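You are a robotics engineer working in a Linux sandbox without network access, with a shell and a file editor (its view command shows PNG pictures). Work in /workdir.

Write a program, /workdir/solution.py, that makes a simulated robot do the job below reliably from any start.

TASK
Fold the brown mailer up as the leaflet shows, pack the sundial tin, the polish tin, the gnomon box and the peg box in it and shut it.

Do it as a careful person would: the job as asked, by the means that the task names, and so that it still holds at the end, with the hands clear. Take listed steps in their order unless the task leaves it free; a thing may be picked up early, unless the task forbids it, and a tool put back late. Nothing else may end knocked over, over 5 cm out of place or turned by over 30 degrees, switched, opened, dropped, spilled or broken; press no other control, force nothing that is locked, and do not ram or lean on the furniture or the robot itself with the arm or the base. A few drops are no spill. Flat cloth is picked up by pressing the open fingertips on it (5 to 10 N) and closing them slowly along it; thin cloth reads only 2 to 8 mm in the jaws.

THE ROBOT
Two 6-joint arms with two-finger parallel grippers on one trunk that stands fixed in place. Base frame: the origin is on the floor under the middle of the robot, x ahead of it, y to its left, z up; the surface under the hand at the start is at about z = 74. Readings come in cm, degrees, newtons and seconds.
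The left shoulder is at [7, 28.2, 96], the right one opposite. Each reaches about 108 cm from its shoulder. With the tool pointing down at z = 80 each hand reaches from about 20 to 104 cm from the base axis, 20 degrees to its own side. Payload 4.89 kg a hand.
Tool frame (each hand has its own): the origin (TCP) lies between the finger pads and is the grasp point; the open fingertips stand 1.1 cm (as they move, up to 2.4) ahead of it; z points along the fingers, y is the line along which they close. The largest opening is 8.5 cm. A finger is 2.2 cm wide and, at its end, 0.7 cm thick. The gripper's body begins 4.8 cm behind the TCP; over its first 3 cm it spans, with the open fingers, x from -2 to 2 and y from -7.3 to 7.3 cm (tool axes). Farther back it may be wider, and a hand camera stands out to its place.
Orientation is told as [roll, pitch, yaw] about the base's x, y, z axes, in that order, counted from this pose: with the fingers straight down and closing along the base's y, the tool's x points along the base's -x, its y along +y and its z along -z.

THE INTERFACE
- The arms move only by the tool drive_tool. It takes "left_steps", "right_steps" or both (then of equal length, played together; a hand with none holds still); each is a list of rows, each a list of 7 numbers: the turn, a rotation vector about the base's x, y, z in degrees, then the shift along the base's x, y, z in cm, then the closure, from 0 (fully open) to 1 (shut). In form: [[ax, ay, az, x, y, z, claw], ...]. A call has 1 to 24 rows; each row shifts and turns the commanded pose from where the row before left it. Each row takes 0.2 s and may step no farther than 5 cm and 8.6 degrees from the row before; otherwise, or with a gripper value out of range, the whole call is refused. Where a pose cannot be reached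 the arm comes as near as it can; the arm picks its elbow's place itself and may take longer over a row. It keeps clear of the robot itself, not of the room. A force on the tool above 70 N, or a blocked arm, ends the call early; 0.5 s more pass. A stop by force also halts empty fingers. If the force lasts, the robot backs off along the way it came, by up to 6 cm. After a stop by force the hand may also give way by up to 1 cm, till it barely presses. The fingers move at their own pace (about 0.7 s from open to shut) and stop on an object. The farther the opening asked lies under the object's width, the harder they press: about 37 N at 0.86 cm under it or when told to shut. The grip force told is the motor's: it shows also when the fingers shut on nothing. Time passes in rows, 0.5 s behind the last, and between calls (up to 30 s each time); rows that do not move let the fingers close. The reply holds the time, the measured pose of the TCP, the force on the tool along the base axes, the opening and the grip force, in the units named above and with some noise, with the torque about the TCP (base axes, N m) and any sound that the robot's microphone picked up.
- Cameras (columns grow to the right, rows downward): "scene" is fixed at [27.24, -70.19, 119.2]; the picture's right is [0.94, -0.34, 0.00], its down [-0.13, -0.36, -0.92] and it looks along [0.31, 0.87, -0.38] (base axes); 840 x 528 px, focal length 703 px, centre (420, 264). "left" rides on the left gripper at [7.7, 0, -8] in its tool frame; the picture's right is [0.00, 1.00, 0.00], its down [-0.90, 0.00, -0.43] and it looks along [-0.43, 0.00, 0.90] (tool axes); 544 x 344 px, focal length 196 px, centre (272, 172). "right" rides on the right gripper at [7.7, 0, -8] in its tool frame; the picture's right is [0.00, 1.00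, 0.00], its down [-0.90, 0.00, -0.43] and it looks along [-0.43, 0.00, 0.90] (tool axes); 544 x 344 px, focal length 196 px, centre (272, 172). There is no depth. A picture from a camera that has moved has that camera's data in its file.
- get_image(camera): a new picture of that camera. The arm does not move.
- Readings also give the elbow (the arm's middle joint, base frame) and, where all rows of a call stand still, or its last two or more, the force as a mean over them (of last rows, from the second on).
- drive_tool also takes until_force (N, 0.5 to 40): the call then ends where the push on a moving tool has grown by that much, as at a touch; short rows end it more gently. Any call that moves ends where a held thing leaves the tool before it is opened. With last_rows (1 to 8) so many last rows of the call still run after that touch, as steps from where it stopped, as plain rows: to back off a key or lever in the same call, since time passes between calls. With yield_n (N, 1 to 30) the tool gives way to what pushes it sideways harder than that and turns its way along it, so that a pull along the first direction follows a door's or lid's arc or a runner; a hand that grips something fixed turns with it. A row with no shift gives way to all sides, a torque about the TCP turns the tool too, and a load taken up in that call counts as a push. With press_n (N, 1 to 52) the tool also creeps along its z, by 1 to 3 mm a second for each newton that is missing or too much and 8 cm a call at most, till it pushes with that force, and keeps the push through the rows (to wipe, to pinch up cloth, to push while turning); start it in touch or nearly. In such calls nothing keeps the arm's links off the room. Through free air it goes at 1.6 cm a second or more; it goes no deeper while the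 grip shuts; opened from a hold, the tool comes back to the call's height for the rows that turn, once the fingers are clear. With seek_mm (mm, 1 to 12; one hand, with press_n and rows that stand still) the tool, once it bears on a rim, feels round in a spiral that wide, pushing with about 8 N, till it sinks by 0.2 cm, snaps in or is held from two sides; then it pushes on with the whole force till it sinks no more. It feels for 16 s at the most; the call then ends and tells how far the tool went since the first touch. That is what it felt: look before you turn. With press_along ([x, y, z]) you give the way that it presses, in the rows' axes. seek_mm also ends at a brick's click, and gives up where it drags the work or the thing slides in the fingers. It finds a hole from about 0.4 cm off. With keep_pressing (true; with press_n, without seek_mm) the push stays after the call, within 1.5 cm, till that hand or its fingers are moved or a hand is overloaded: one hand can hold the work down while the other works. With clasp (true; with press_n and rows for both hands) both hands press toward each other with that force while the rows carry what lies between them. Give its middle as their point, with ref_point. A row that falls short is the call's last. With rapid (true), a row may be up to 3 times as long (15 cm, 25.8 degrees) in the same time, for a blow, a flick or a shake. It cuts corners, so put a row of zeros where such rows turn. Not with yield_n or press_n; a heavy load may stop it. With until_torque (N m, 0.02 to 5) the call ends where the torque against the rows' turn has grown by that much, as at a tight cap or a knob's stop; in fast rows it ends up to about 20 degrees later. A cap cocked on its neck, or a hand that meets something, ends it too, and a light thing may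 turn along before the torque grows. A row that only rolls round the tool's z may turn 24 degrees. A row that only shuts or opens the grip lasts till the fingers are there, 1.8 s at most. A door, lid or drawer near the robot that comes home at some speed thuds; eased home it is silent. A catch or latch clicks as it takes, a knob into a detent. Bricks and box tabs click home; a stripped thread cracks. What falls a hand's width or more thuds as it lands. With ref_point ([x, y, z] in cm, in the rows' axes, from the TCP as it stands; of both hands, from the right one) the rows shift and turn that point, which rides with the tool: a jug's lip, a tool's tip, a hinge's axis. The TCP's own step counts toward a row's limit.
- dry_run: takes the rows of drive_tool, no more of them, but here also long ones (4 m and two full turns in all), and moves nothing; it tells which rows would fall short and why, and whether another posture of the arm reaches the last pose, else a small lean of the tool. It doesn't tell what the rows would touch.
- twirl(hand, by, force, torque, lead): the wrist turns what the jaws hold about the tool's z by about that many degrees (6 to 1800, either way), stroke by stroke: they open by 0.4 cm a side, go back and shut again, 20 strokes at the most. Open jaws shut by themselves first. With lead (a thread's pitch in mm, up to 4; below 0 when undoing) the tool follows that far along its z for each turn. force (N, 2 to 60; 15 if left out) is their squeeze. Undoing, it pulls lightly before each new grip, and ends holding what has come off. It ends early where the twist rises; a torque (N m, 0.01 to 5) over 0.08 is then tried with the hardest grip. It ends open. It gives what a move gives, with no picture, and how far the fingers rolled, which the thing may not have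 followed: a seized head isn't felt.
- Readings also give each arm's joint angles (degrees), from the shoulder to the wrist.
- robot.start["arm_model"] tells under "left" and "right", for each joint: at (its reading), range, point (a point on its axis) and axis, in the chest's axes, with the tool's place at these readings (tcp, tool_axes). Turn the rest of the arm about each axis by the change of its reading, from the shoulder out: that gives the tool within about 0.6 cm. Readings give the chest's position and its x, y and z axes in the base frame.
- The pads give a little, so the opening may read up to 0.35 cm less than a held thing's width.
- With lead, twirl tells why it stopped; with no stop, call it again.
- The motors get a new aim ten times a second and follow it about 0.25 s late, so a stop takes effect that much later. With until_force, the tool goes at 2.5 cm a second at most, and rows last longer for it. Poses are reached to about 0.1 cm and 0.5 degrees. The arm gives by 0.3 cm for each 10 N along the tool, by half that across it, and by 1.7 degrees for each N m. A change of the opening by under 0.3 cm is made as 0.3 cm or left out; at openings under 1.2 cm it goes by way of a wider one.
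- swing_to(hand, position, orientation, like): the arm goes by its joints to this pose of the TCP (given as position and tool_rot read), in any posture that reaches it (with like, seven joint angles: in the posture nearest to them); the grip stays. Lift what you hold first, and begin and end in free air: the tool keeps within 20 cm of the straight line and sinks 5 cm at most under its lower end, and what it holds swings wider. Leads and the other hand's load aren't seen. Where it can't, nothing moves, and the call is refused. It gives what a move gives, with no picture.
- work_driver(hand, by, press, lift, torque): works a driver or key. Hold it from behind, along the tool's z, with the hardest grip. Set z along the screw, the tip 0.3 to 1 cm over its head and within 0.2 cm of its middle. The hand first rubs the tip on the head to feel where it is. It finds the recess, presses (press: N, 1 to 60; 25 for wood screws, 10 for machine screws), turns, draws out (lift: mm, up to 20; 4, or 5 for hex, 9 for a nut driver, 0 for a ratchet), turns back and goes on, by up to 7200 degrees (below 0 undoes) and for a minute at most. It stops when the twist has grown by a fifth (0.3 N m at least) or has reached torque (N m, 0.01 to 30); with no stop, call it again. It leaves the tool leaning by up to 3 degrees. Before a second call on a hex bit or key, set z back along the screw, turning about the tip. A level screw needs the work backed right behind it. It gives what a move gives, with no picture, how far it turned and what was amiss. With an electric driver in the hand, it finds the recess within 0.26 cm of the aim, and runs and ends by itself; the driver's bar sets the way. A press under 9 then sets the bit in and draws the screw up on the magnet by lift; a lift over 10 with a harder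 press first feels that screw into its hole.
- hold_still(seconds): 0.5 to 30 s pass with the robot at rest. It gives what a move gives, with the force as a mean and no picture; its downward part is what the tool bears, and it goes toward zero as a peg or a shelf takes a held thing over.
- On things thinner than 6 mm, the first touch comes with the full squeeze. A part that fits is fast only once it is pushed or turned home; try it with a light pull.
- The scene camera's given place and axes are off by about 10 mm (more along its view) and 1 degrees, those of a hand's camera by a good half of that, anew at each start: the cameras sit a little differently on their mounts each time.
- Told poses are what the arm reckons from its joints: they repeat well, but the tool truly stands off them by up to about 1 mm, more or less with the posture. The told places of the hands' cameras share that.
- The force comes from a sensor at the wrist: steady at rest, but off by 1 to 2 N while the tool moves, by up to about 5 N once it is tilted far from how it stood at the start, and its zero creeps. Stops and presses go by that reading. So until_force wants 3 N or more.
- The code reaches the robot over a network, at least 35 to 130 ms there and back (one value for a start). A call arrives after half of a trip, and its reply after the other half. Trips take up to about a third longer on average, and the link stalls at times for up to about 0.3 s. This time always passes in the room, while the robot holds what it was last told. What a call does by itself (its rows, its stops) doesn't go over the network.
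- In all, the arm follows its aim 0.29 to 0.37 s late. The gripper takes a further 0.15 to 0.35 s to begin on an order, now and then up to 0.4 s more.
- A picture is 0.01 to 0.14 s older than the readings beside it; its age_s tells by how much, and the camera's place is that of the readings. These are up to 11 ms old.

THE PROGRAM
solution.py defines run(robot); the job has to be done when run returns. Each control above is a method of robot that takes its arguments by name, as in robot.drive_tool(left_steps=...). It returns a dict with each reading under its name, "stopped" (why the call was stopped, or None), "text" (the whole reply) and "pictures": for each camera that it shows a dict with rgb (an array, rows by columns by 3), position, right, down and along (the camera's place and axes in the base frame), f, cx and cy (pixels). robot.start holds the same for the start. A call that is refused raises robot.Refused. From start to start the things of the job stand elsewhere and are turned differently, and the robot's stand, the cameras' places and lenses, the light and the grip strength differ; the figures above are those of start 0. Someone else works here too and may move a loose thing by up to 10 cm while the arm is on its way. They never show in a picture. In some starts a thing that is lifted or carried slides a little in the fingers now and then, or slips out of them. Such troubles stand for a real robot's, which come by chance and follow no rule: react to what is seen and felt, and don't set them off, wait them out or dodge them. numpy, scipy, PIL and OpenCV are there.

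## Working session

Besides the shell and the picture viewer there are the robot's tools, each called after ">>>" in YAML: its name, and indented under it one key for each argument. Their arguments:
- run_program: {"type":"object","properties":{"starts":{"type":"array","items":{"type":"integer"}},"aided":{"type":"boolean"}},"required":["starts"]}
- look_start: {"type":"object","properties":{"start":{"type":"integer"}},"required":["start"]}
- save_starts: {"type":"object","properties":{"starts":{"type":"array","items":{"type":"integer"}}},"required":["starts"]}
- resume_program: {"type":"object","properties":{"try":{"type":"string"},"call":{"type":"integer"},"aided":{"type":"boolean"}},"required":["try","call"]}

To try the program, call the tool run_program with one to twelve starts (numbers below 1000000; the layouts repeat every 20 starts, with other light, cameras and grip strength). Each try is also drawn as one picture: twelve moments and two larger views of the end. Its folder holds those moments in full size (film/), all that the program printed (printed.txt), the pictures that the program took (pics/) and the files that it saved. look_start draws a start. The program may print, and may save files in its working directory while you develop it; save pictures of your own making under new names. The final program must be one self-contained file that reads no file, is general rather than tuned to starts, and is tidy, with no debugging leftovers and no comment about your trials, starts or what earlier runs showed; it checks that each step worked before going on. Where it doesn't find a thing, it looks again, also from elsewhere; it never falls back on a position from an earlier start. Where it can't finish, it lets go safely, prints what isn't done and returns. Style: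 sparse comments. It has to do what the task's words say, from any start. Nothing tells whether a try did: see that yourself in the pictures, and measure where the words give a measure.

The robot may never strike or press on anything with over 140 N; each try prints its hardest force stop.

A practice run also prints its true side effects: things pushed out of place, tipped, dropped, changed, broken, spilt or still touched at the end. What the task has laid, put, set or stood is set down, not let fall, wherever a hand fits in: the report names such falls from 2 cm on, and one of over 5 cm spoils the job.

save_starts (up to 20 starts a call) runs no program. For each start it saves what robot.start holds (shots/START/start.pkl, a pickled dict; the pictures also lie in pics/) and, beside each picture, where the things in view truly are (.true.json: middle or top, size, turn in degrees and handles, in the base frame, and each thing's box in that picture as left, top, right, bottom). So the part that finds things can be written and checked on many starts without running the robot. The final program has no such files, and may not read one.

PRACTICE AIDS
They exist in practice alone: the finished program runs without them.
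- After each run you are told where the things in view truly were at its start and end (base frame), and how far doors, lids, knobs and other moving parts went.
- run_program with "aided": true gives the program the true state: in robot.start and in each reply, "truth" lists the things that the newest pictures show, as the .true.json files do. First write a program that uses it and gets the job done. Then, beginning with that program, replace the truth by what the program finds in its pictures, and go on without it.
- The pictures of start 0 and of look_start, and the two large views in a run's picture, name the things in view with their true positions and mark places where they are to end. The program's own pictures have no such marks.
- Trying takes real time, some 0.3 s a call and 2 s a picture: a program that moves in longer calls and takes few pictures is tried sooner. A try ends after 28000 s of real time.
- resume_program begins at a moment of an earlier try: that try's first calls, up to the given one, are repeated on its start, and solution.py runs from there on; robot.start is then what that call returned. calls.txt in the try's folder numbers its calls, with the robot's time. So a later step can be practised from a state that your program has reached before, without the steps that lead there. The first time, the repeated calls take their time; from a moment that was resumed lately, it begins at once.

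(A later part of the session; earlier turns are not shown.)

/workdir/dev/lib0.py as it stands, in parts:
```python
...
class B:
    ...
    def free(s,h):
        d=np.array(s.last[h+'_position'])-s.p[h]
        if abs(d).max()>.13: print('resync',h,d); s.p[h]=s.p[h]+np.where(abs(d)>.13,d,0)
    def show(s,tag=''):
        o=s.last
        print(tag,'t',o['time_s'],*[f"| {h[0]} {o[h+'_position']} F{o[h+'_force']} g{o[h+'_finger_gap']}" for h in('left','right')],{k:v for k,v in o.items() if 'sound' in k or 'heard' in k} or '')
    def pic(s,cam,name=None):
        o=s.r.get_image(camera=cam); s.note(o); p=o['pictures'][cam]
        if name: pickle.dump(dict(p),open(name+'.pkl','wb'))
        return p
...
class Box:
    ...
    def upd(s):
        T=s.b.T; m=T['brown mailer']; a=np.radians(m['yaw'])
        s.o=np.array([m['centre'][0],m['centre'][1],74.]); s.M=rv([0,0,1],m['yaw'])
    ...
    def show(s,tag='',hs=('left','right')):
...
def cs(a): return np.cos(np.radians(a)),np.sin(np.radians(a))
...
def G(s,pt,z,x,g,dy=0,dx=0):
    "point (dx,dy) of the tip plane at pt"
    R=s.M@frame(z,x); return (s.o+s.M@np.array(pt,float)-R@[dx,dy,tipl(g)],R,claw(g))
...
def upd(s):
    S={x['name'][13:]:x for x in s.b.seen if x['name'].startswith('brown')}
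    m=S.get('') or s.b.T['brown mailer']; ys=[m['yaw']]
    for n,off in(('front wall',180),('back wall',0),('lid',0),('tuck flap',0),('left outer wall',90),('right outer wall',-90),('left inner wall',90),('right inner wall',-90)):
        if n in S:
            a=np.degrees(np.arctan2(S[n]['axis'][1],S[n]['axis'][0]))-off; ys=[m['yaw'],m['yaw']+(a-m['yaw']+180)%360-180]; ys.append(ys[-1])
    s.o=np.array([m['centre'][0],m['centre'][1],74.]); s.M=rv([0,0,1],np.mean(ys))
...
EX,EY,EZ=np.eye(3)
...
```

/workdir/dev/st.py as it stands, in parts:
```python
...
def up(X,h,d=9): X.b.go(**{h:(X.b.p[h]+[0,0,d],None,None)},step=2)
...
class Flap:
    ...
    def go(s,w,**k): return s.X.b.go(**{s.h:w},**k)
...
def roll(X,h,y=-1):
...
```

```bash
cd /workdir; ls; cat R L G; echo ------; cat dev/lib0.py
```

```text
G
L
R
dev
leaf.png
m.png
mont.py
pics
rect.py
runs
shots
solution.py
start0
#!/bin/bash
cat /workdir/dev/lib0.py /workdir/dev/st.py /workdir/dev/t2.py > /workdir/solution.py
#!/bin/bash
ls -d /workdir/runs/* | tail -1
#!/bin/bash
cat $(/workdir/L)/log.txt | sed 's/ g0.0//g; s/  */ /g; s/\[ /[/g' | tr -d "'"
------
import re, numpy as np, cv2, pickle, time
from scipy.spatial.transform import Rotation as Rot
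np.set_printoptions(precision=2,suppress=True,linewidth=200)
R0=np.diag([-1.,1,-1])
def rpy(r,p,y): return Rot.from_euler('xyz',[r,p,y],degrees=True).as_matrix()@R0
def unit(v): v=np.array(v,float); return v/np.linalg.norm(v)
def frame(z,x):
    z=unit(z); y=unit(np.cross(z,x)); return np.c_[np.cross(y,z),y,z]
def rv(axis,deg): return Rot.from_rotvec(unit(axis)*np.radians(deg)).as_matrix()
class B:
    def __init__(s,robot):
        s.r=robot; s.last=robot.start; s.p={};s.R={};s.c={}; s.T={}
        for h in('left','right'):
            s.sync(h); s.c[h]=float(np.clip(1-s.last[h+'_finger_gap']/8.5,0,1))
            if s.c[h]>.93: s.c[h]=1.
        s.note(s.last)
    def note(s,o):
        t=o.get('truth')
        if t:
            if isinstance(t,dict): t=t['things']
            for x in t: s.T[x['name']]=x
            s.seen=t
    def sync(s,h):
        s.p[h]=np.array(s.last[h+'_position']); s.R[h]=rpy(*s.last[h+'_tool_rot'])
    def go(s,left=None,right=None,step=4,turn=8,**kw):
        W={h:(w if isinstance(w,list) else [w]) for h,w in(('left',left),('right',right)) if w is not None}
        H=('left','right'); cur={h:(s.p[h],s.R[h],s.c[h]) for h in H}; path=[]
        for i in range(max(map(len,W.values()))):
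            D={};n=1
            for h in H:
                p,R,c=W[h][min(i,len(W[h])-1)] if h in W else (None,)*3
                p=cur[h][0] if p is None else np.array(p,float);R=cur[h][1] if R is None else R;c=cur[h][2] if c is None else c
                w=Rot.from_matrix(R@cur[h][1].T).as_rotvec(degrees=True);d=p-cur[h][0]
                n=max(n,int(np.ceil(np.linalg.norm(w)/turn)),int(np.ceil(np.linalg.norm(d)/step)));D[h]=(w,d,c)
            path+=[{h:(cur[h][0]+D[h][1]*k/n,Rot.from_rotvec(D[h][0]*k/n,degrees=True).as_matrix()@cur[h][1],D[h][2]) for h in H} for k in range(1,n+1)]
            cur=path[-1]
        hs=list(W); s.moved=hs[-1:]
        while path:
            rows={h+'_steps':[] for h in hs}
            for q in path[:24]:
                for h in hs:
                    p,R,c=q[h]; rows[h+'_steps'].append([*map(float,Rot.from_matrix(R@s.R[h].T).as_rotvec(degrees=True)),*map(float,p-s.p[h]),float(np.clip(c,0,1))])
                    s.p[h],s.R[h],s.c[h]=q[h]
            s.last=s.r.drive_tool(**rows,**kw); s.note(s.last); st=s.last['stopped']
            if not st and 'short by' not in s.last['text']: path=path[24:]; continue
            'left the tool' in (st or '') or print('STOP',(st or '')[:75],[l for l in s.last['text'].split('\n') if 'short by' in l])
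            for h in H: s.sync(h)
            if st and 'left the tool' in st:
                m=re.search(r'row (\d+)',st); path=path[min(int(m[1]) if m else 24,len(path))-1:]; hs=H; continue
            if not st or 'limit' in st: raise SystemError('stop')
            break
        for h in W:
            if np.linalg.norm(s.last[h+'_force'])<2.5 and abs(np.array(s.last[h+'_position'])-s.p[h]).max()>.25: s.free(h)
        return s.last
    def free(s,h):
        d=np.array(s.last[h+'_position'])-s.p[h]
        if abs(d).max()>.13: print('resync',h,d); s.p[h]=s.p[h]+np.where(abs(d)>.13,d,0)
    def show(s,tag=''):
        o=s.last
        print(tag,'t',o['time_s'],*[f"| {h[0]} {o[h+'_position']} F{o[h+'_force']} g{o[h+'_finger_gap']}" for h in('left','right')],{k:v for k,v in o.items() if 'sound' in k or 'heard' in k} or '')
    def pic(s,cam,name=None):
        o=s.r.get_image(camera=cam); s.note(o); p=o['pictures'][cam]
        if name: pickle.dump(dict(p),open(name+'.pkl','wb'))
        return p
    def ang(s):
        print('   ',{x['name'][13:]:x['now'] for x in s.seen if 'now' in x}, [(x['centre'],x['yaw'],x['tilt']) for x in s.seen if x['name']=='brown mailer'])
TIP=2.36
class Box:
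    def __init__(s,b): s.b=b; s.upd()
    def upd(s):
        T=s.b.T; m=T['brown mailer']; a=np.radians(m['yaw'])
        s.o=np.array([m['centre'][0],m['centre'][1],74.]); s.M=rv([0,0,1],m['yaw'])
    def P(s,tip,z=(0,0,-1),x=(0,-1,0),c=1):
        R=s.M@frame(z,x); return (s.o+s.M@np.array(tip,float)-R[:,2]*TIP,R,c)
    def show(s,tag='',hs=('left','right')):
        o=s.b.last; r=''
        for h in s.b.moved:
            R=rpy(*o[h+'_tool_rot']); r+=f" | {h[0]} {s.M.T@(o[h+'_position']+R[:,2]*tipl(o[h+'_finger_gap'])-s.o)} F{np.round(s.M.T@o[h+'_force'],1)} g{o[h+'_finger_gap']}"
        A={''.join(w[0] for w in x['name'][13:].split()):x['now'] for x in s.b.seen if 'now' in x }
        old=s.__dict__.setdefault('old',{}); A={k:round(v) for k,v in A.items() if abs(v-old.get(k,0))>1}; old.update(A)
        m=[(*np.round(s.M.T@(x['centre']-s.o),1).tolist(),x['yaw'],x['tilt']) for x in s.b.seen if x['name']=='brown mailer']
        m=[q[:2]+q[3:] for q in m if q!=old.get('m')]+[old.update(m=q) or '' for q in m]
        snd=[l for l in o['text'].split('\n') if not l.startswith(('left','right','chest','time','stopped'))]
        print(tag,r,A,*m,*snd)
def cs(a): return np.cos(np.radians(a)),np.sin(np.radians(a))
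import builtins
def print(*a,**k):
    with open('log.txt','a') as f: builtins.print(*a,**k,file=f)
def tipl(g):
    return TIP-5.715*(np.cos(np.arcsin(.04))-np.cos(np.arcsin((g/2-.6)/5.715)))
def claw(g): return 1-g/8.53
def G(s,pt,z,x,g,dy=0,dx=0):
    "point (dx,dy) of the tip plane at pt"
    R=s.M@frame(z,x); return (s.o+s.M@np.array(pt,float)-R@[dx,dy,tipl(g)],R,claw(g))
Box.G=G
def upd(s):
    S={x['name'][13:]:x for x in s.b.seen if x['name'].startswith('brown')}
    m=S.get('') or s.b.T['brown mailer']; ys=[m['yaw']]
    for n,off in(('front wall',180),('back wall',0),('lid',0),('tuck flap',0),('left outer wall',90),('right outer wall',-90),('left inner wall',90),('right inner wall',-90)):
        if n in S:
            a=np.degrees(np.arctan2(S[n]['axis'][1],S[n]['axis'][0]))-off; ys=[m['yaw'],m['yaw']+(a-m['yaw']+180)%360-180]; ys.append(ys[-1])
    s.o=np.array([m['centre'][0],m['centre'][1],74.]); s.M=rv([0,0,1],np.mean(ys))
Box.upd=upd
A=lambda *a: np.array(a,float)
EX,EY,EZ=np.eye(3)
def wait(b,t): b.last=b.r.hold_still(seconds=t); b.note(b.last)
```

```bash
cd /workdir; cat dev/st.py; echo -------; cat dev/t2.py; cat mont.py; ls runs
```

```text
SG={'left':-1,'right':1}
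def up(X,h,d=9): X.b.go(**{h:(X.b.p[h]+[0,0,d],None,None)},step=2)
def holds(X,h,x,y,lean=30,press=1.6,g=4):
    c,s=cs(lean); k=SG[h]; z=(-k*s,0,-c); xx=(k,0,0)
    X.b.go(**{h:[X.G((x,y,10),z,xx,g,0,1.1),X.G((x,y,.9),z,xx,g,0,1.1)]},step=3); X.b.free(h)
    X.b.go(**{h:X.G((x,y,.3-press),z,xx,g,0,1.1)},step=.25); X.show('holds')
class Flap:
    def __init__(s,X,h,H,u,r,xx,g=4,tilt=6):
        s.X,s.h,s.H,s.u,s.r,s.xx,s.g,s.tilt=X,h,H,u,r,xx,g,tilt
    def at(s,r,a,dz=-.15,tilt=None,g=None):
        c,n=cs(s.tilt if tilt is None else tilt); z=-n*s.u-c*EZ; g=s.g if g is None else g
        sg=np.sign(frame(z,s.xx)[:,1]@s.u); c,n=cs(a)
        return s.X.G(s.H+r*(c*s.u+n*EZ)+dz*(c*EZ-n*s.u),z,s.xx,g,sg*g/2)
    def go(s,w,**k): return s.X.b.go(**{s.h:w},**k)
    def F(s): return (s.X.M.T@s.X.b.last[s.h+'_force'])@s.u
    def lift(s,push,low):
        b=s.X.b; o='left' if s.h=='right' else 'right'; p0=b.p[o].copy()
        O=lambda f: (p0+s.X.M@s.u*f/22,None,None)
        def engage(push):
            s.go(s.at(s.r+.6,0,.4)); b.free(s.h); s.go(s.at(s.r+.6,0,-.22),step=.12)
            f0=s.F(); r=s.r-push/24
            for i in range(6):
                b.go(**{s.h:s.at(r,0,-.22),o:O(push)},step=.15)
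                if s.F()-f0>push-1.5: break
                r-=min(.3,(push-s.F()+f0)/22)
            s.X.show(f'eng {r:.2f}'); return r
        s.go(s.at(s.r+.6,0,10))
        if push:
            r=engage(push)
            s.go([s.at(r-a/150,a) for a in range(5,31,5)]); s.X.show(30)
            b.go(**{s.h:[s.at(r,22),s.at(s.r-.2,18),s.at(s.r+.6,16)],o:[O(push),O(0)]},step=.4); s.X.show('set')
        r=engage(11)
        w=lambda a: np.interp(a,[35,65],[1,0])
        for a0 in (0,30,60):
            aa=range(a0+5,a0+31,5)
            b.go(**{s.h:[s.at(r,a) for a in aa],o:[O(9*w(a)) for a in aa]}); s.X.show(a0+30)
        s.go(s.at(low,90),step=.5); s.X.show('low')
    def pinch(s,low):
        s.go([s.at(low,90,-.15,0,g) for g in (3,2,1)]+[s.at(low,90,0,0,0)]*4); s.X.show('pinch')
    def pull(s,L,low,angs,ext=.15,g=0):
        p,R,c=s.at(low,90,0,0,0)
        return [(p+s.X.M@((L+ext)*(cs(a)[0]*s.u+cs(a)[1]*EZ)-L*s.u),R,claw(g)) for a in angs]
def hold(X,h,x,y,lean,press=1.1,g=5):
    c,s=cs(lean); z=(0,s,-c); xx=(0,-1,0)
    X.b.go(**{h:[X.G((x,y,10),z,xx,g,0,1.1),X.G((x,y,.9),z,xx,g,0,1.1)]},step=3); X.b.free(h)
    X.b.go(**{h:X.G((x,y,.3-press),z,xx,g,0,1.1)},step=.2); X.show('hold')
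def park(X,h,y=0,z=16,g=4):
    k=SG[h]; return X.G((k*19,y,z),(0,0,-1),(k,0,0),g)
def back(X):
    b=X.b
    b.go(right=park(X,'right',20))
    holds(X,'left',-2,17.5); X.upd()
    f=Flap(X,'right',A(3,23.16,.15),EY,5.1,EX)
    f.lift(11,2.5); f.pinch(2.5)
    up(X,'left'); hold(X,'left',0,-4.5,38)
    f.go(f.pull(17.27,2.5,np.arange(4,101,4))); X.show('100')
    for a in (110,120,128):
        f.go(f.pull(17.27,2.5,[a-5,a]),step=.6); X.show(a)
    wait(b,15); X.show()
    f.go(f.pull(17.27,2.5,np.arange(122,69,-4))); X.show('rest')
    f.go(f.pull(17.27,2.5,[70]*3,g=4)); up(X,'right',5); up(X,'left'); X.show('free'); X.upd()
def front(X):
    b=X.b
    b.go(right=park(X,'right',5,25)); b.go(right=park(X,'right',-10))
    holds(X,'left',-4,2.9); X.upd()
    f=Flap(X,'right',A(3,-5.89,.15),-EY,5.8,EX)
    f.lift(18,4.3); X.upd()
    f.go([f.at(4.3,a) for a in range(95,131,5)]); X.show('over')
    wait(b,15); X.show()
    f.go([f.at(np.interp(a,[60,90],[6,4.3]),a) for a in range(120,50,-5)]); X.show('rest')
    up(X,'right',6); X.upd()
FING=np.array([(x,y*k,z) for x in(-1.1,1.1) for k in(-1,1) for y,z in((.45,0),(1.25,-.7))])
def ear(X,h,j,wall=68,top=140):
    k=SG[h]; c,s=cs(wall); u=A(0,j*c,s); n=A(0,-j*s,c); xx=(k,0,0)
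    def at(a,e=3.8,out=0):
        z=(-k*.55,np.interp(a,[-20,30],[0,.25])*(j>0),-.83); Fg=FING@frame(z,xx).T
        c,s=cs(a); m=-s*k*EX+c*n
        q=A(k*9,j*5.89,.15)+2.6*u+e*(c*k*EX+s*n)
        q=q-m*(.15+max(Fg@m)); q=q+u*max(0,1.6-q[2])/u[2]
        return X.G(q+out*A(k,0,.8),z,xx,0)
    X.b.go(**{h:[at(-30,4.2,7),at(-30,4.2)]},step=3)
    X.b.go(**{h:[at(a) for a in range(-10,top+1,15)]},step=.8); X.show('ear')
    wait(X.b,4)
    X.b.go(**{h:[at(a) for a in range(top,60,-15)]},step=.8); X.show('rest')
    X.b.go(**{h:at(65,3.8,7)},step=3)
def side(X,h):
    k=SG[h]; b=X.b
    f=Flap(X,h,A(k*15.5,0,.15),k*EX,6.0,-EY)
    def engage(push,dz):
        f.go(f.at(6.6,0,.4)); b.free(h); f.go(f.at(6.6,0,dz),step=.12)
        f0=f.F(); r=6-push/28
        for i in range(6):
            f.go(f.at(r,0,dz),step=.15)
            if f.F()-f0>push-1.5: break
            r-=min(.3,(push-f.F()+f0)/22)
        X.show(f'eng {r:.2f}'); return r
    f.go(f.at(6.6,0,12)); r=engage(9,-.22)
    f.go([f.at(np.interp(a,[15,40],[r,r+.1]),a) for a in range(6,43,4)]); X.show('42')
    f.go([f.at(r+.1,36),f.at(r+.3,28),f.at(6.6,22)],step=.3); X.show('set')
    f.tilt=18; r=engage(6,-.02)
    f.H[0]=k*9.32
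    for a0 in (0,30,60):
        f.go([f.at(np.interp(a,[0,15,45,85],[r+6.18,r+5.95,r+5.6,8.8]),a,0) for a in np.arange(a0+3,a0+31+3*(a0>50),3)]); X.show(a0+30)
    wait(b,8); X.show()
    f.go([f.at(np.interp(a,[50,85],[11.5,8.8]),a,0) for a in np.arange(87,45,-4)]+[f.at(13,42,0)],step=.6); X.show('rest')
    up(X,h,7)
def draw(X,h,lean=15,a0=66):
    k=SG[h]; b=X.b; c,s=cs(lean); z=(-k*s,0,-c); xx=(k,0,0)
    def at(a,dz=0,e=4.4):
        c,s=cs(a); r=5.6-(e-2.6)*1.2/2.7
        y=5.89+r*c-e*s; zz=.15+r*s+e*c
        return X.G((k*np.interp(a,[66,80],[9.6,9]),0,zz+dz),z,xx,2*(y-.3))
    b.go(**{h:[at(a0,9),at(a0,.8)]},step=2); b.free(h)
    b.go(**{h:at(a0,-.35)},step=.15); X.show('touch')
    b.go(**{h:[at(a,-.35) for a in range(a0+3,91,3) for _ in range(3)]}); X.show('drawn')
    b.go(**{h:at(90,-.8)},step=.15); X.show('pressed')
def roll(X,h,y=-1):
    k=SG[h]; b=X.b; z=(0,0,-1); xx=-EY
    def at(xi,xo,zz): return X.G((k*(xi+xo)/2,y,zz),z,xx,xo-xi)
    def arc(a,dx=0,dz=0):
        c,s=cs(a); xi=9.32+12*c+1.4+dx; return at(xi,xi+5.5,12*s-1.7+dz)
    go=lambda w,**kw: b.go(**{h:w},**kw)
    go([arc(30,1,11),arc(30,1)])
    go([arc(a) for a in range(33,91,3)]); X.show('up')
    go(at(9,14.5,8.5),step=.5); X.show('lean')
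    go(at(5.6,11.1,6.9),step=.5); X.show('over')
    go(at(5.4,10.9,5.2),step=.3); X.show('down')
    for a in (20,35,50,62,74,86):
        c,s=cs(a); go([at(8.64-3.3*c-.15*s,np.interp(a,[20,50],[10,9.55]),5.97-3.3*s+.15*c)]*2,step=.3); X.show(a)
    go([at(9,9,2.7)]*3); X.show('pinch')
    go([at(7.5,10.5,2.8)]*3); X.show('open')
-------
def run(robot):
    b=B(robot); X=Box(b); b.p['left'][2]-=.4
    h='right';k=1
    def at(xi,xo,zz): return X.G((k*(xi+xo)/2,-1,zz),(0,0,-1),-EY,xo-xi)
    go=lambda w,**kw: b.go(**{h:w},**kw)
    go([at(6,9.6,2.8)]*3+[at(6,9.6,1.2)],step=.3); X.show('low')
    for xi,z in((7,1.15),(7.5,1.1),(8,1.1),(8.4,1.1)):
        go([at(xi,9.5,z)]*3); X.show(xi)
    go([at(9,9,1.1)]*3); X.show('pinch')
    go([at(9,9,.8)]*3); X.show('down')
    go([at(8.2,9.6,1)]*3); X.show('ease')
    go([at(7,10.5,1)]*3); X.show('open'); b.pic('right')
import sys,cv2,numpy as np,glob
# usage: mont.py cols width files...
def mont(files,cols,w,crop=None,out='/workdir/m.png'):
    ims=[]
    for f in files:
        im=cv2.imread(f)
        if crop and im.shape[1]>600: im=im[crop[1]:crop[3],crop[0]:crop[2]]
        h=int(im.shape[0]*w/im.shape[1]) if not ims else ims[0].shape[0]
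        im=cv2.resize(im,(w,h),interpolation=cv2.INTER_CUBIC if w>im.shape[1] else cv2.INTER_AREA)
        im=(255*(im/255.)**.7).astype('uint8')
        cv2.putText(im,f.split('/')[-1][:-4],(4,14),0,.45,(0,255,255),1); ims.append(im)
    while len(ims)%cols: ims.append(ims[0]*0)
    cv2.imwrite(out,np.vstack([np.hstack(ims[i:i+cols]) for i in range(0,len(ims),cols)]))
if __name__=='__main__':
    a=sys.argv[1:];crop=None
    if ',' in a[0]: crop=list(map(int,a.pop(0).split(',')))
    mont(a[2:],int(a[0]),int(a[1]),crop)
002_start18
003_start18
004_start18
005_start18
006_start18
007_start18
008_start18
009_start18
010_start18
011_start18
012_start18
013_start18
014_start18
015_start18
016_start18
017_start18
018_start18
019_start18
020_start18
021_start18
022_start18
023_start18
024_start18
025_start18
026_start18
027_start18
028_start18
```

```bash
cd /workdir; ./G; ls runs/028_start18 runs/028_start18/film runs/028_start18/pics; tail -5 runs/028_start18/calls.txt
```

```text
low | r [7.86 -1.02 1.15] F[-1.9 0.5 0. ] g3.63 {riw: 57, row: 89, rwt: 95, lwt: 8, low: 46, lfe: 88, lbe: 87, liw: 4, llw: -3, fw: 91} (0.0, 0.0, -86.0, 0) 
7 | r [8.29 -1.02 1.09] F[-1.3 0.5 -1.2] g2.57 {riw: 75, rwt: 87, lbe: 88} (0.0, 0.0, -86.0, 0) 
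7.5 | r [8.44 -1. 1.17] F[-1.6 2.5 -0.9] g2.17 {riw: 82, rwt: 84} 
8 | r [8.65 -1.01 1.15] F[-2.7 0.2 1.2] g1.77 {riw: 95, rwt: 76} (0.0, 0.0, -86.0, 0) 
8.4 | r [8.82 -0.99 1.19] F[-3.7 -0.3 2.3] g1.4 {riw: 104, rwt: 71} (0.0, 0.1, -86.0, 0) 
pinch | r [8.99 -0.99 1.2 ] F[-0.6 0. 3.9] g0.93 {riw: 110, rwt: 70, lfe: 89} 
down | r [9. -0.99 1.19] F[-0.6 -0.8 7.4] g0.93 {} 
ease | r [8.87 -1.01 1.01] F[-0.9 0.6 -0.6] g1.4 {} 
open | r [8.72 -0.98 1.03] F[-0.2 0.5 -1. ] g3.47 {} 
runs/028_start18:
calls.txt
film
film.png
log.txt
pics
printed.txt
solution.py

runs/028_start18/film:
00_355s.png
01_355s.png
02_355s.png
03_355s.png
04_355s.png
05_355s.png
06_373s.png
07_373s.png
08_373s.png
09_373s.png
10_373s.png
11_373s.png

runs/028_start18/pics:
187_right.json
187_right.png
145 369.2 s drive_tool
146 370.5 s drive_tool
147 371.7 s drive_tool
148 373.0 s drive_tool
149 373.0 s get_image
```

View /workdir/leaf.png

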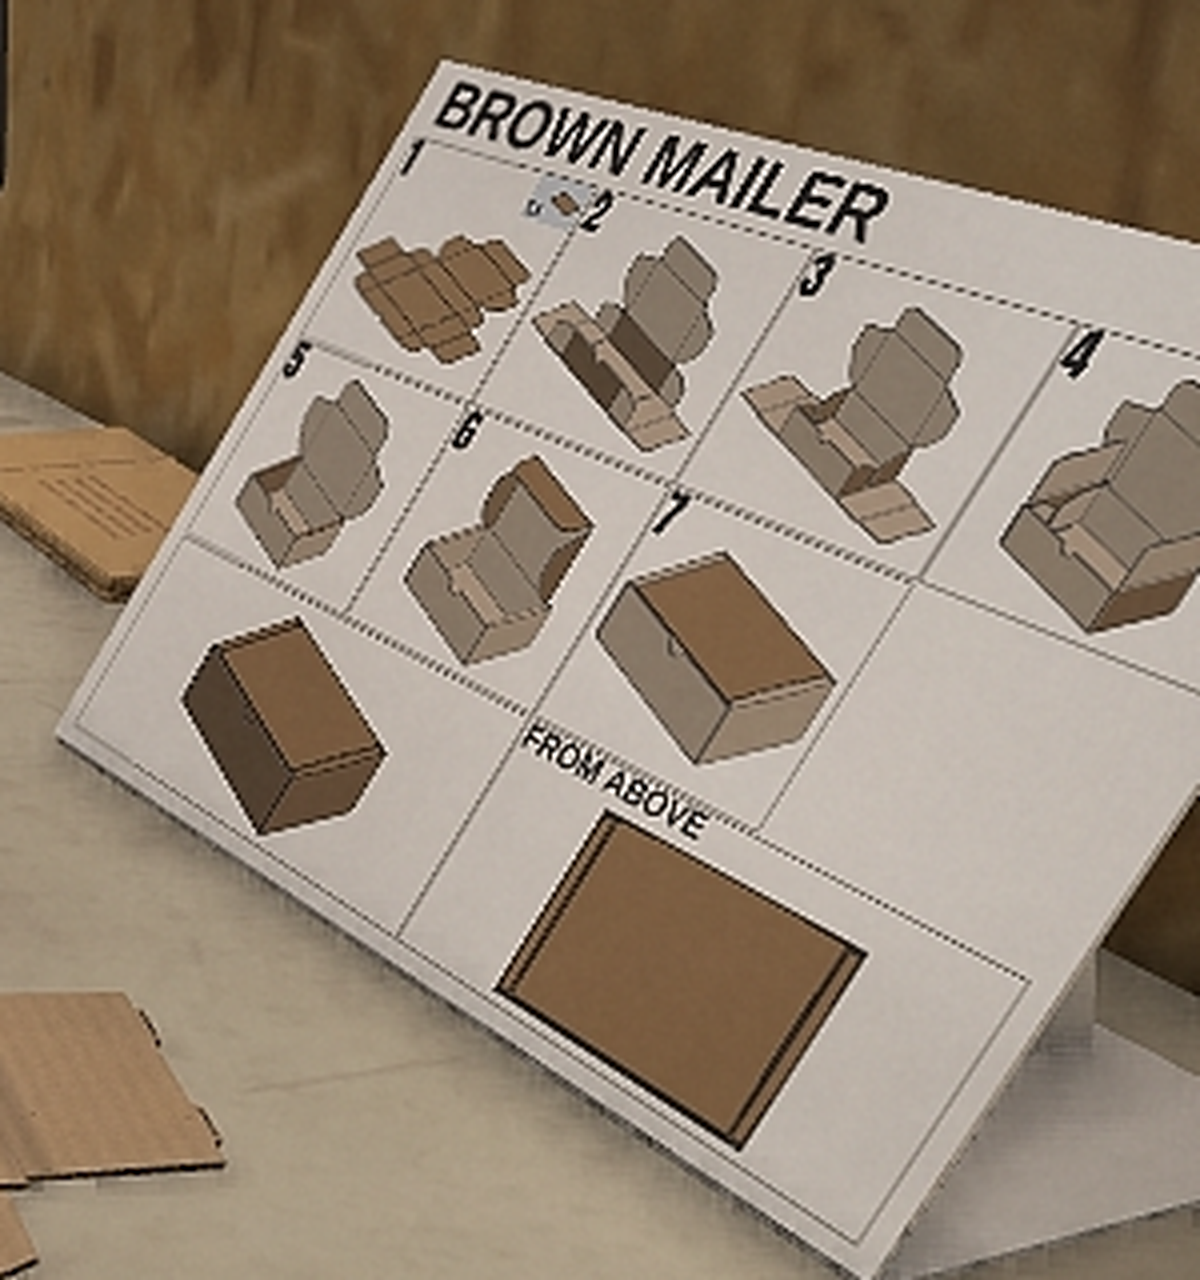

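View /workdir/start0/pics/000_scene.png

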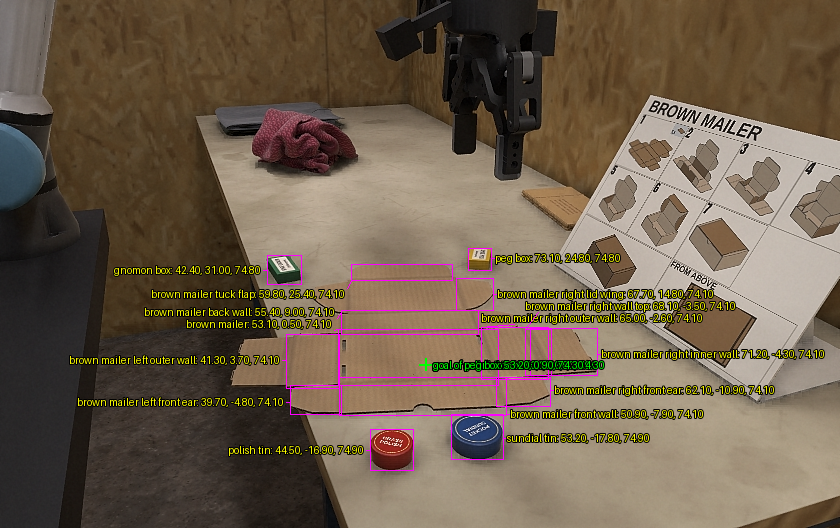

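```bash
cd /workdir; python mont.py 200,100,700,450 2 640 runs/028_start18/film/11_373s.png runs/028_start18/pics/187_right.png; cat runs/028_start18/printed.txt | tail -30
```

```text
(no output)
```

View /workdir/m.png

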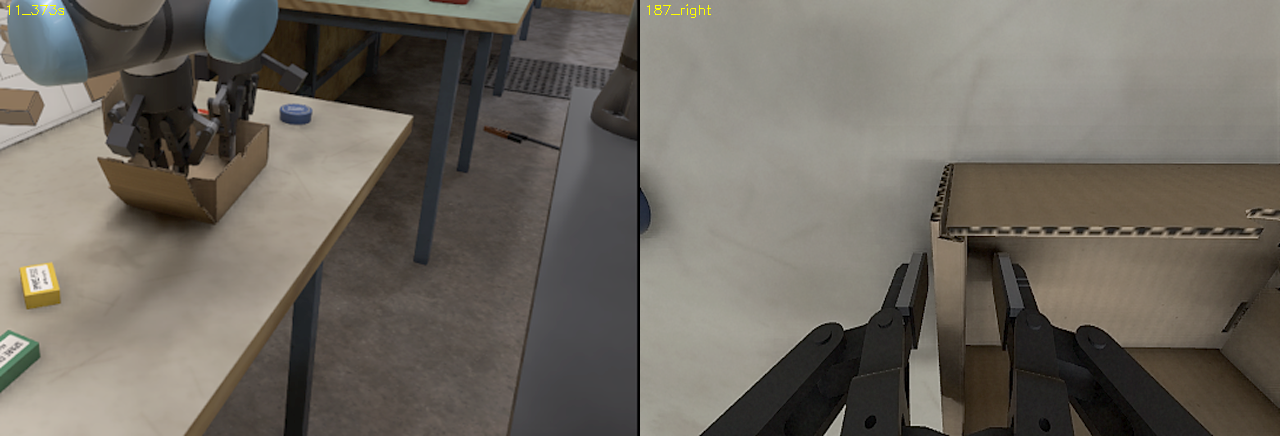

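```bash
cd /workdir; python - <<'E'
s=open('dev/st.py').read()
i=s.index("    for a in (20,35,50,62,74,86):")
s=s[:i]+'''    for a in (20,35,50,62):
        c,s=cs(a); go([at(8.64-3.3*c-.15*s,np.interp(a,[20,50],[10,9.55]),5.97-3.3*s+.15*c)]*2,step=.3); X.show(a)
    go([at(6,9.6,2.8)]*3+[at(6,9.6,1.2)],step=.3); X.show('low')
    for xi,zz in((7,1.15),(7.5,1.1),(8,1.1),(8.4,1.1)):
        go([at(xi,9.5,zz)]*3); X.show(xi)
    go([at(9,9,1.1)]*3); X.show('pinch')
    go([at(7,10.5,1.1)]*3); X.show('open')
'''
open('dev/st.py','w').write(s)
E
cat > dev/t2.py <<'E'
def run(robot):
    b=B(robot); X=Box(b); b.p['left'][2]-=.4
    up(X,'right',8); X.show('upR')
    up(X,'left',8); X.show('upL'); X.upd()
    at=lambda z: X.G((9.0,0,z),(0,0,-1),EX,3)
    b.go(right=[at(10),at(6.8)]); b.free('right')
    for z in (6.2,5.9,5.6,5.3):
        b.go(right=at(z),step=.15); X.show(z)
    b.go(right=at(6.8),step=.3); X.show('rel')
    b.go(right=at(5.8),step=.15); X.show('hold')
    roll(X,'left')
    up(X,'left',8); up(X,'right',8); X.show('end'); b.pic('left'); b.pic('right')
E
./R
```

```text
(no output)
```

>>> resume_program:
  try: "028_start18"
  call: 148
  aided: true

```text
start 18: the program ran to its end; ended at 426 s after 31 calls; force stops 0; side effects: none; picture: runs/029_start18/film.png
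truly, at the start (base frame, cm): brown mailer middle [55.9, -6.7, 74.1], turned -89.0 degrees; sundial tin middle [54.3, -35.0, 74.9], turned -158.0 degrees; brown mailer inside top [56.3, -6.7, 74.3], turned -89.0 degrees; polish tin middle [67.1, -25.7, 74.9], turned 157.0 degrees; gnomon box middle [55.2, 33.8, 74.8], turned 89.0 degrees; peg box middle [59.8, 22.7, 74.8], turned -44.0 degrees; brown mailer right wall top middle [56.1, -22.2, 74.1], turned to 0.0 degrees (shut 90.0, open 0.0); brown mailer right outer wall middle [56.1, -19.0, 74.1], turned to -0.0 degrees (shut 90.0, open 0.0); brown mailer right front ear middle [47.4, -18.4, 74.1], turned to -0.0 degrees (shut 90.0, open 0.0); brown mailer right inner wall middle [56.1, -25.4, 74.1], turned to 0.0 degrees (shut 90.0, open 0.0); brown mailer right back ear middle [64.7, -18.2, 74.1], turned to 0.0 degrees (shut 90.0, open 0.0); brown mailer front wall middle [47.1, -6.8, 74.1], turned to 0.0 degrees (shut 90.0, open 0.0); brown mailer left inner wall middle [55.7, 11.9, 74.1], turned to 0.0 degrees (shut 90.0, open 0.0); brown mailer back wall middle [64.7, -6.6, 74.1], turned to -0.0 degrees (shut 90.0, open 0.0); brown mailer left wall top middle [55.7, 8.8, 74.1], turned to 0.0 degrees (shut 90.0, open 0.0); brown mailer left back ear middle [64.4, 5.0, 74.1], turned to 0.0 degrees (shut 90.0, open 0.0)
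truly, at the end (base frame, cm): brown mailer middle [57.2, -6.8, 74.1], turned -86.0 degrees; sundial tin middle [54.3, -35.0, 74.9], turned -158.0 degrees; brown mailer inside top [57.6, -6.8, 74.3], turned -86.0 degrees; polish tin middle [67.1, -25.7, 74.9], turned 157.0 degrees; gnomon box middle [55.2, 33.8, 74.8], turned 89.0 degrees; peg box middle [59.8, 22.7, 74.8], turned -44.0 degrees; brown mailer left wall top middle [56.6, 2.2, 80.0], turned to 76.4 degrees (shut 90.0, open 0.0); brown mailer left inner wall middle [56.6, 1.8, 77.3], turned to 102.7 degrees (shut 90.0, open 0.0); brown mailer left outer wall middle [56.6, 2.5, 77.1], turned to 89.6 degrees (shut 90.0, open 0.0); brown mailer left front ear middle [53.0, 1.9, 77.2], turned to 89.5 degrees (shut 90.0, open 0.0); brown mailer left lid wing middle [63.8, 4.0, 85.7], turned to -1.5 degrees (shut 90.0, open 0.0); brown mailer right lid wing middle [65.2, -16.6, 85.7], turned to 0.1 degrees (shut 90.0, open 0.0); brown mailer right inner wall middle [58.0, -16.8, 80.1], turned to 57.3 degrees (shut 90.0, open 0.0); brown mailer right wall top middle [58.2, -19.6, 79.0], turned to 56.7 degrees (shut 90.0, open 0.0); brown mailer lid middle [64.5, -6.3, 85.6], turned to -1.1 degrees (shut 90.0, open 0.0); brown mailer tuck flap middle [65.3, -6.3, 93.8], turned to 4.9 degrees (shut 90.0, open 0.0)
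truly, parts that move: brown mailer right wall top turns from 90 (shut) to 0 (open) degrees: 0 at the start, 0 to 95.2 on the way, 56.7 at the end; brown mailer right outer wall turns from 90 (shut) to 0 (open) degrees: -0 at the start, -0 to 90 on the way, 88.2 at the end; brown mailer right front ear turns from 90 (shut) to 0 (open) degrees: -0 at the start, -0 to -0 on the way, -0 at the end; brown mailer right inner wall turns from 90 (shut) to 0 (open) degrees: 0 at the start, 0 to 110.5 on the way, 57.3 at the end; brown mailer right back ear turns from 90 (shut) to 0 (open) degrees: 0 at the start, 0 to 0 on the way, 0 at the end; brown mailer front wall turns from 90 (shut) to 0 (open) degrees: 0 at the start, 0 to 91.5 on the way, 84 at the end; brown mailer left inner wall turns from 90 (shut) to 0 (open) degrees: 0 at the start, 0 to 109.6 on the way, 102.7 at the end; brown mailer back wall turns from 90 (shut) to 0 (open) degrees: -0 at the start, -0 to 82.9 on the way, 82.9 at the end
```

```bash
cd /workdir; ./G
```

```text
upR | r [8.74 -1.14 9. ] F[-0.2 1.2 -1.6] g3.47 {lwt: 8, low: 46, lfe: 89, lbe: 88, rwt: 69, liw: 4, riw: 109, llw: -3, row: 90} (0.0, 0.0, -86.0, 0) 
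upL | l [-9.18 -0.15 11.96] F[0.4 -0.8 0.1] g2.57 {llw: -2, l: -2, lfe: 88, lbe: 87} (-0.1, 0.1, -87.0, 0) 
6.2 | r [9.03 -0.07 6.32] F[0.6 0.1 4.5] g3.01 {fw: 91} (0.0, 0.3, -85.0, 0) 
5.9 | r [9.03 -0.06 6.29] F[1.1 -1.1 11.5] g3.04 {} 
5.6 | r [9.03 -0.04 6.27] F[1.2 -2.2 16.4] g3.07 {} 
5.3 | r [9.03 -0.03 6.24] F[2.2 -4.1 23. ] g3.13 {} 
rel | r [8.99 -0. 6.77] F[-1. 0.7 -1.4] g3.01 {lbe: 86} 
hold | r [8.98 0.03 6.25] F[-0.5 -2.1 10.5] g3.04 {} 
up | l [-13.49 -1.09 10.28] F[-0.7 -0.8 0.1] g5.42 {rwt: 74, liw: 6, riw: 64, lwt: 11, low: 83, lbe: 88} (0.0, 0.3, -85.0, 0) 
lean | l [-11.82 -1.06 8.59] F[-1.7 0.5 1.8] g5.42 {rwt: 76, liw: 10, lwt: 17, low: 90, lfe: 90, lbe: 90} (0.0, 0.3, -85.0, 0) 
over | l [-8.39 -1.16 6.97] F[-1.8 -0.4 1.7] g5.55 {rwt: 77, liw: 14, lwt: 53, lfe: 91, lbe: 91} (0.1, 0.3, -85.0, 0) 
down | l [-8.18 -1.1 5.46] F[-0.2 0.6 3.5] g5.61 {lwt: 82, rwt: 80, lfe: 90} 
20 | l [-7.77 -1.09 5.2 ] F[-0.4 -0.8 3.1] g4.59 {lwt: 87, rwt: 85, lbe: 90} 
35 | l [-7.73 -1.1 4.51] F[1.6 -2. 5.3] g4.09 {lwt: 91, rwt: 88, liw: 30, row: 89, fw: 84} (0.0, 0.3, -85.0, 0) 
50 | l [-7.96 -1.07 3.63] F[1.4 -0.9 2.4] g3.19 {lwt: 93, rwt: 90, liw: 44} 
62 | l [-8.28 -1.04 3.2 ] F[1.7 -0.9 2.7] g2.6 {liw: 56} 
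low | l [-7.84 -1.01 1.19] F[1.3 0.3 1.7] g3.63 {liw: 58, low: 89, lwt: 94} 
7 | l [-8.23 -1. 1.1 ] F[3.1 -0.1 -0.8] g2.6 {liw: 68, riw: 62} (0.0, 0.3, -85.0, 0) 
7.5 | l [-8.41 -0.96 1.13] F[4.8 -0. 1.9] g2.2 {liw: 82, rwt: 88, lwt: 84} (0.0, 0.3, -85.0, 0) 
8 | l [-8.78 -0.95 1.18] F[1.8 -1. 4.3] g1.67 {liw: 98, lwt: 74, riw: 58} (-0.1, 0.3, -86.0, 0) 
8.4 | l [-8.96 -0.94 1.18] F[3.3 0.2 4.2] g1.24 {liw: 107, lwt: 70} 
pinch | l [-9.08 -0.93 1.13] F[2.3 0.3 4. ] g0.96 {liw: 110} (0.0, 0.3, -86.0, 0) 
open | l [-8.83 -1.07 0.97] F[0.1 -0.2 -0.1] g3.53 {liw: 104, lwt: 75} (0.0, 0.3, -86.0, 0) 
end | r [8.97 0.01 13.66] F[-0.4 0.5 -1.1] g3.01 {lwt: 76, liw: 103, rwt: 57} (-0.1, 0.2, -86.0, 0) 
```

```bash
cd /workdir; ls runs/029_start18/pics; python mont.py 2 800 runs/029_start18/pics/*.png; cat rect.py; ls runs/002_start18
```

```text
220_left.json
220_left.png
221_right.json
221_right.png
import json,pickle,numpy as np,cv2,sys
def rect(p,c,yaw,z,xr,yr,res):
    a=np.radians(yaw);X,Y=np.meshgrid(np.arange(xr[0],xr[1],1/res),np.arange(yr[1],yr[0],-1/res))
    P=np.stack([c[0]+X*np.cos(a)-Y*np.sin(a),c[1]+X*np.sin(a)+Y*np.cos(a),X*0+z],-1)-p['position']
    d=P@p['along'];u=p['cx']+p['f']*(P@p['right'])/d;v=p['cy']+p['f']*(P@p['down'])/d
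    return cv2.remap(p['rgb'],(u-.5).astype('f'),(v-.5).astype('f'),cv2.INTER_CUBIC)
if __name__=='__main__':
    o=[]
    for s in (5,12):
        d=pickle.load(open(f'shots/{s}/start.pkl','rb'));m=json.load(open(f'shots/{s}/pics/000_scene.true.json'))['things'][0]
        o.append(rect(d['pictures']['scene'],m['centre'],m['yaw'],74.3,(-26,26),(-16,34),16))
    cv2.imwrite('m.png',np.hstack(o)[...,::-1])
calls.txt
film
film.png
grip0.5.pkl
grip0.pkl
grip1.pkl
gripside.pkl
leaf.pkl
pics
printed.txt
solution.py
top0.pkl
top1.pkl
top2.pkl
top3.pkl
top4.pkl
top5.pkl
```

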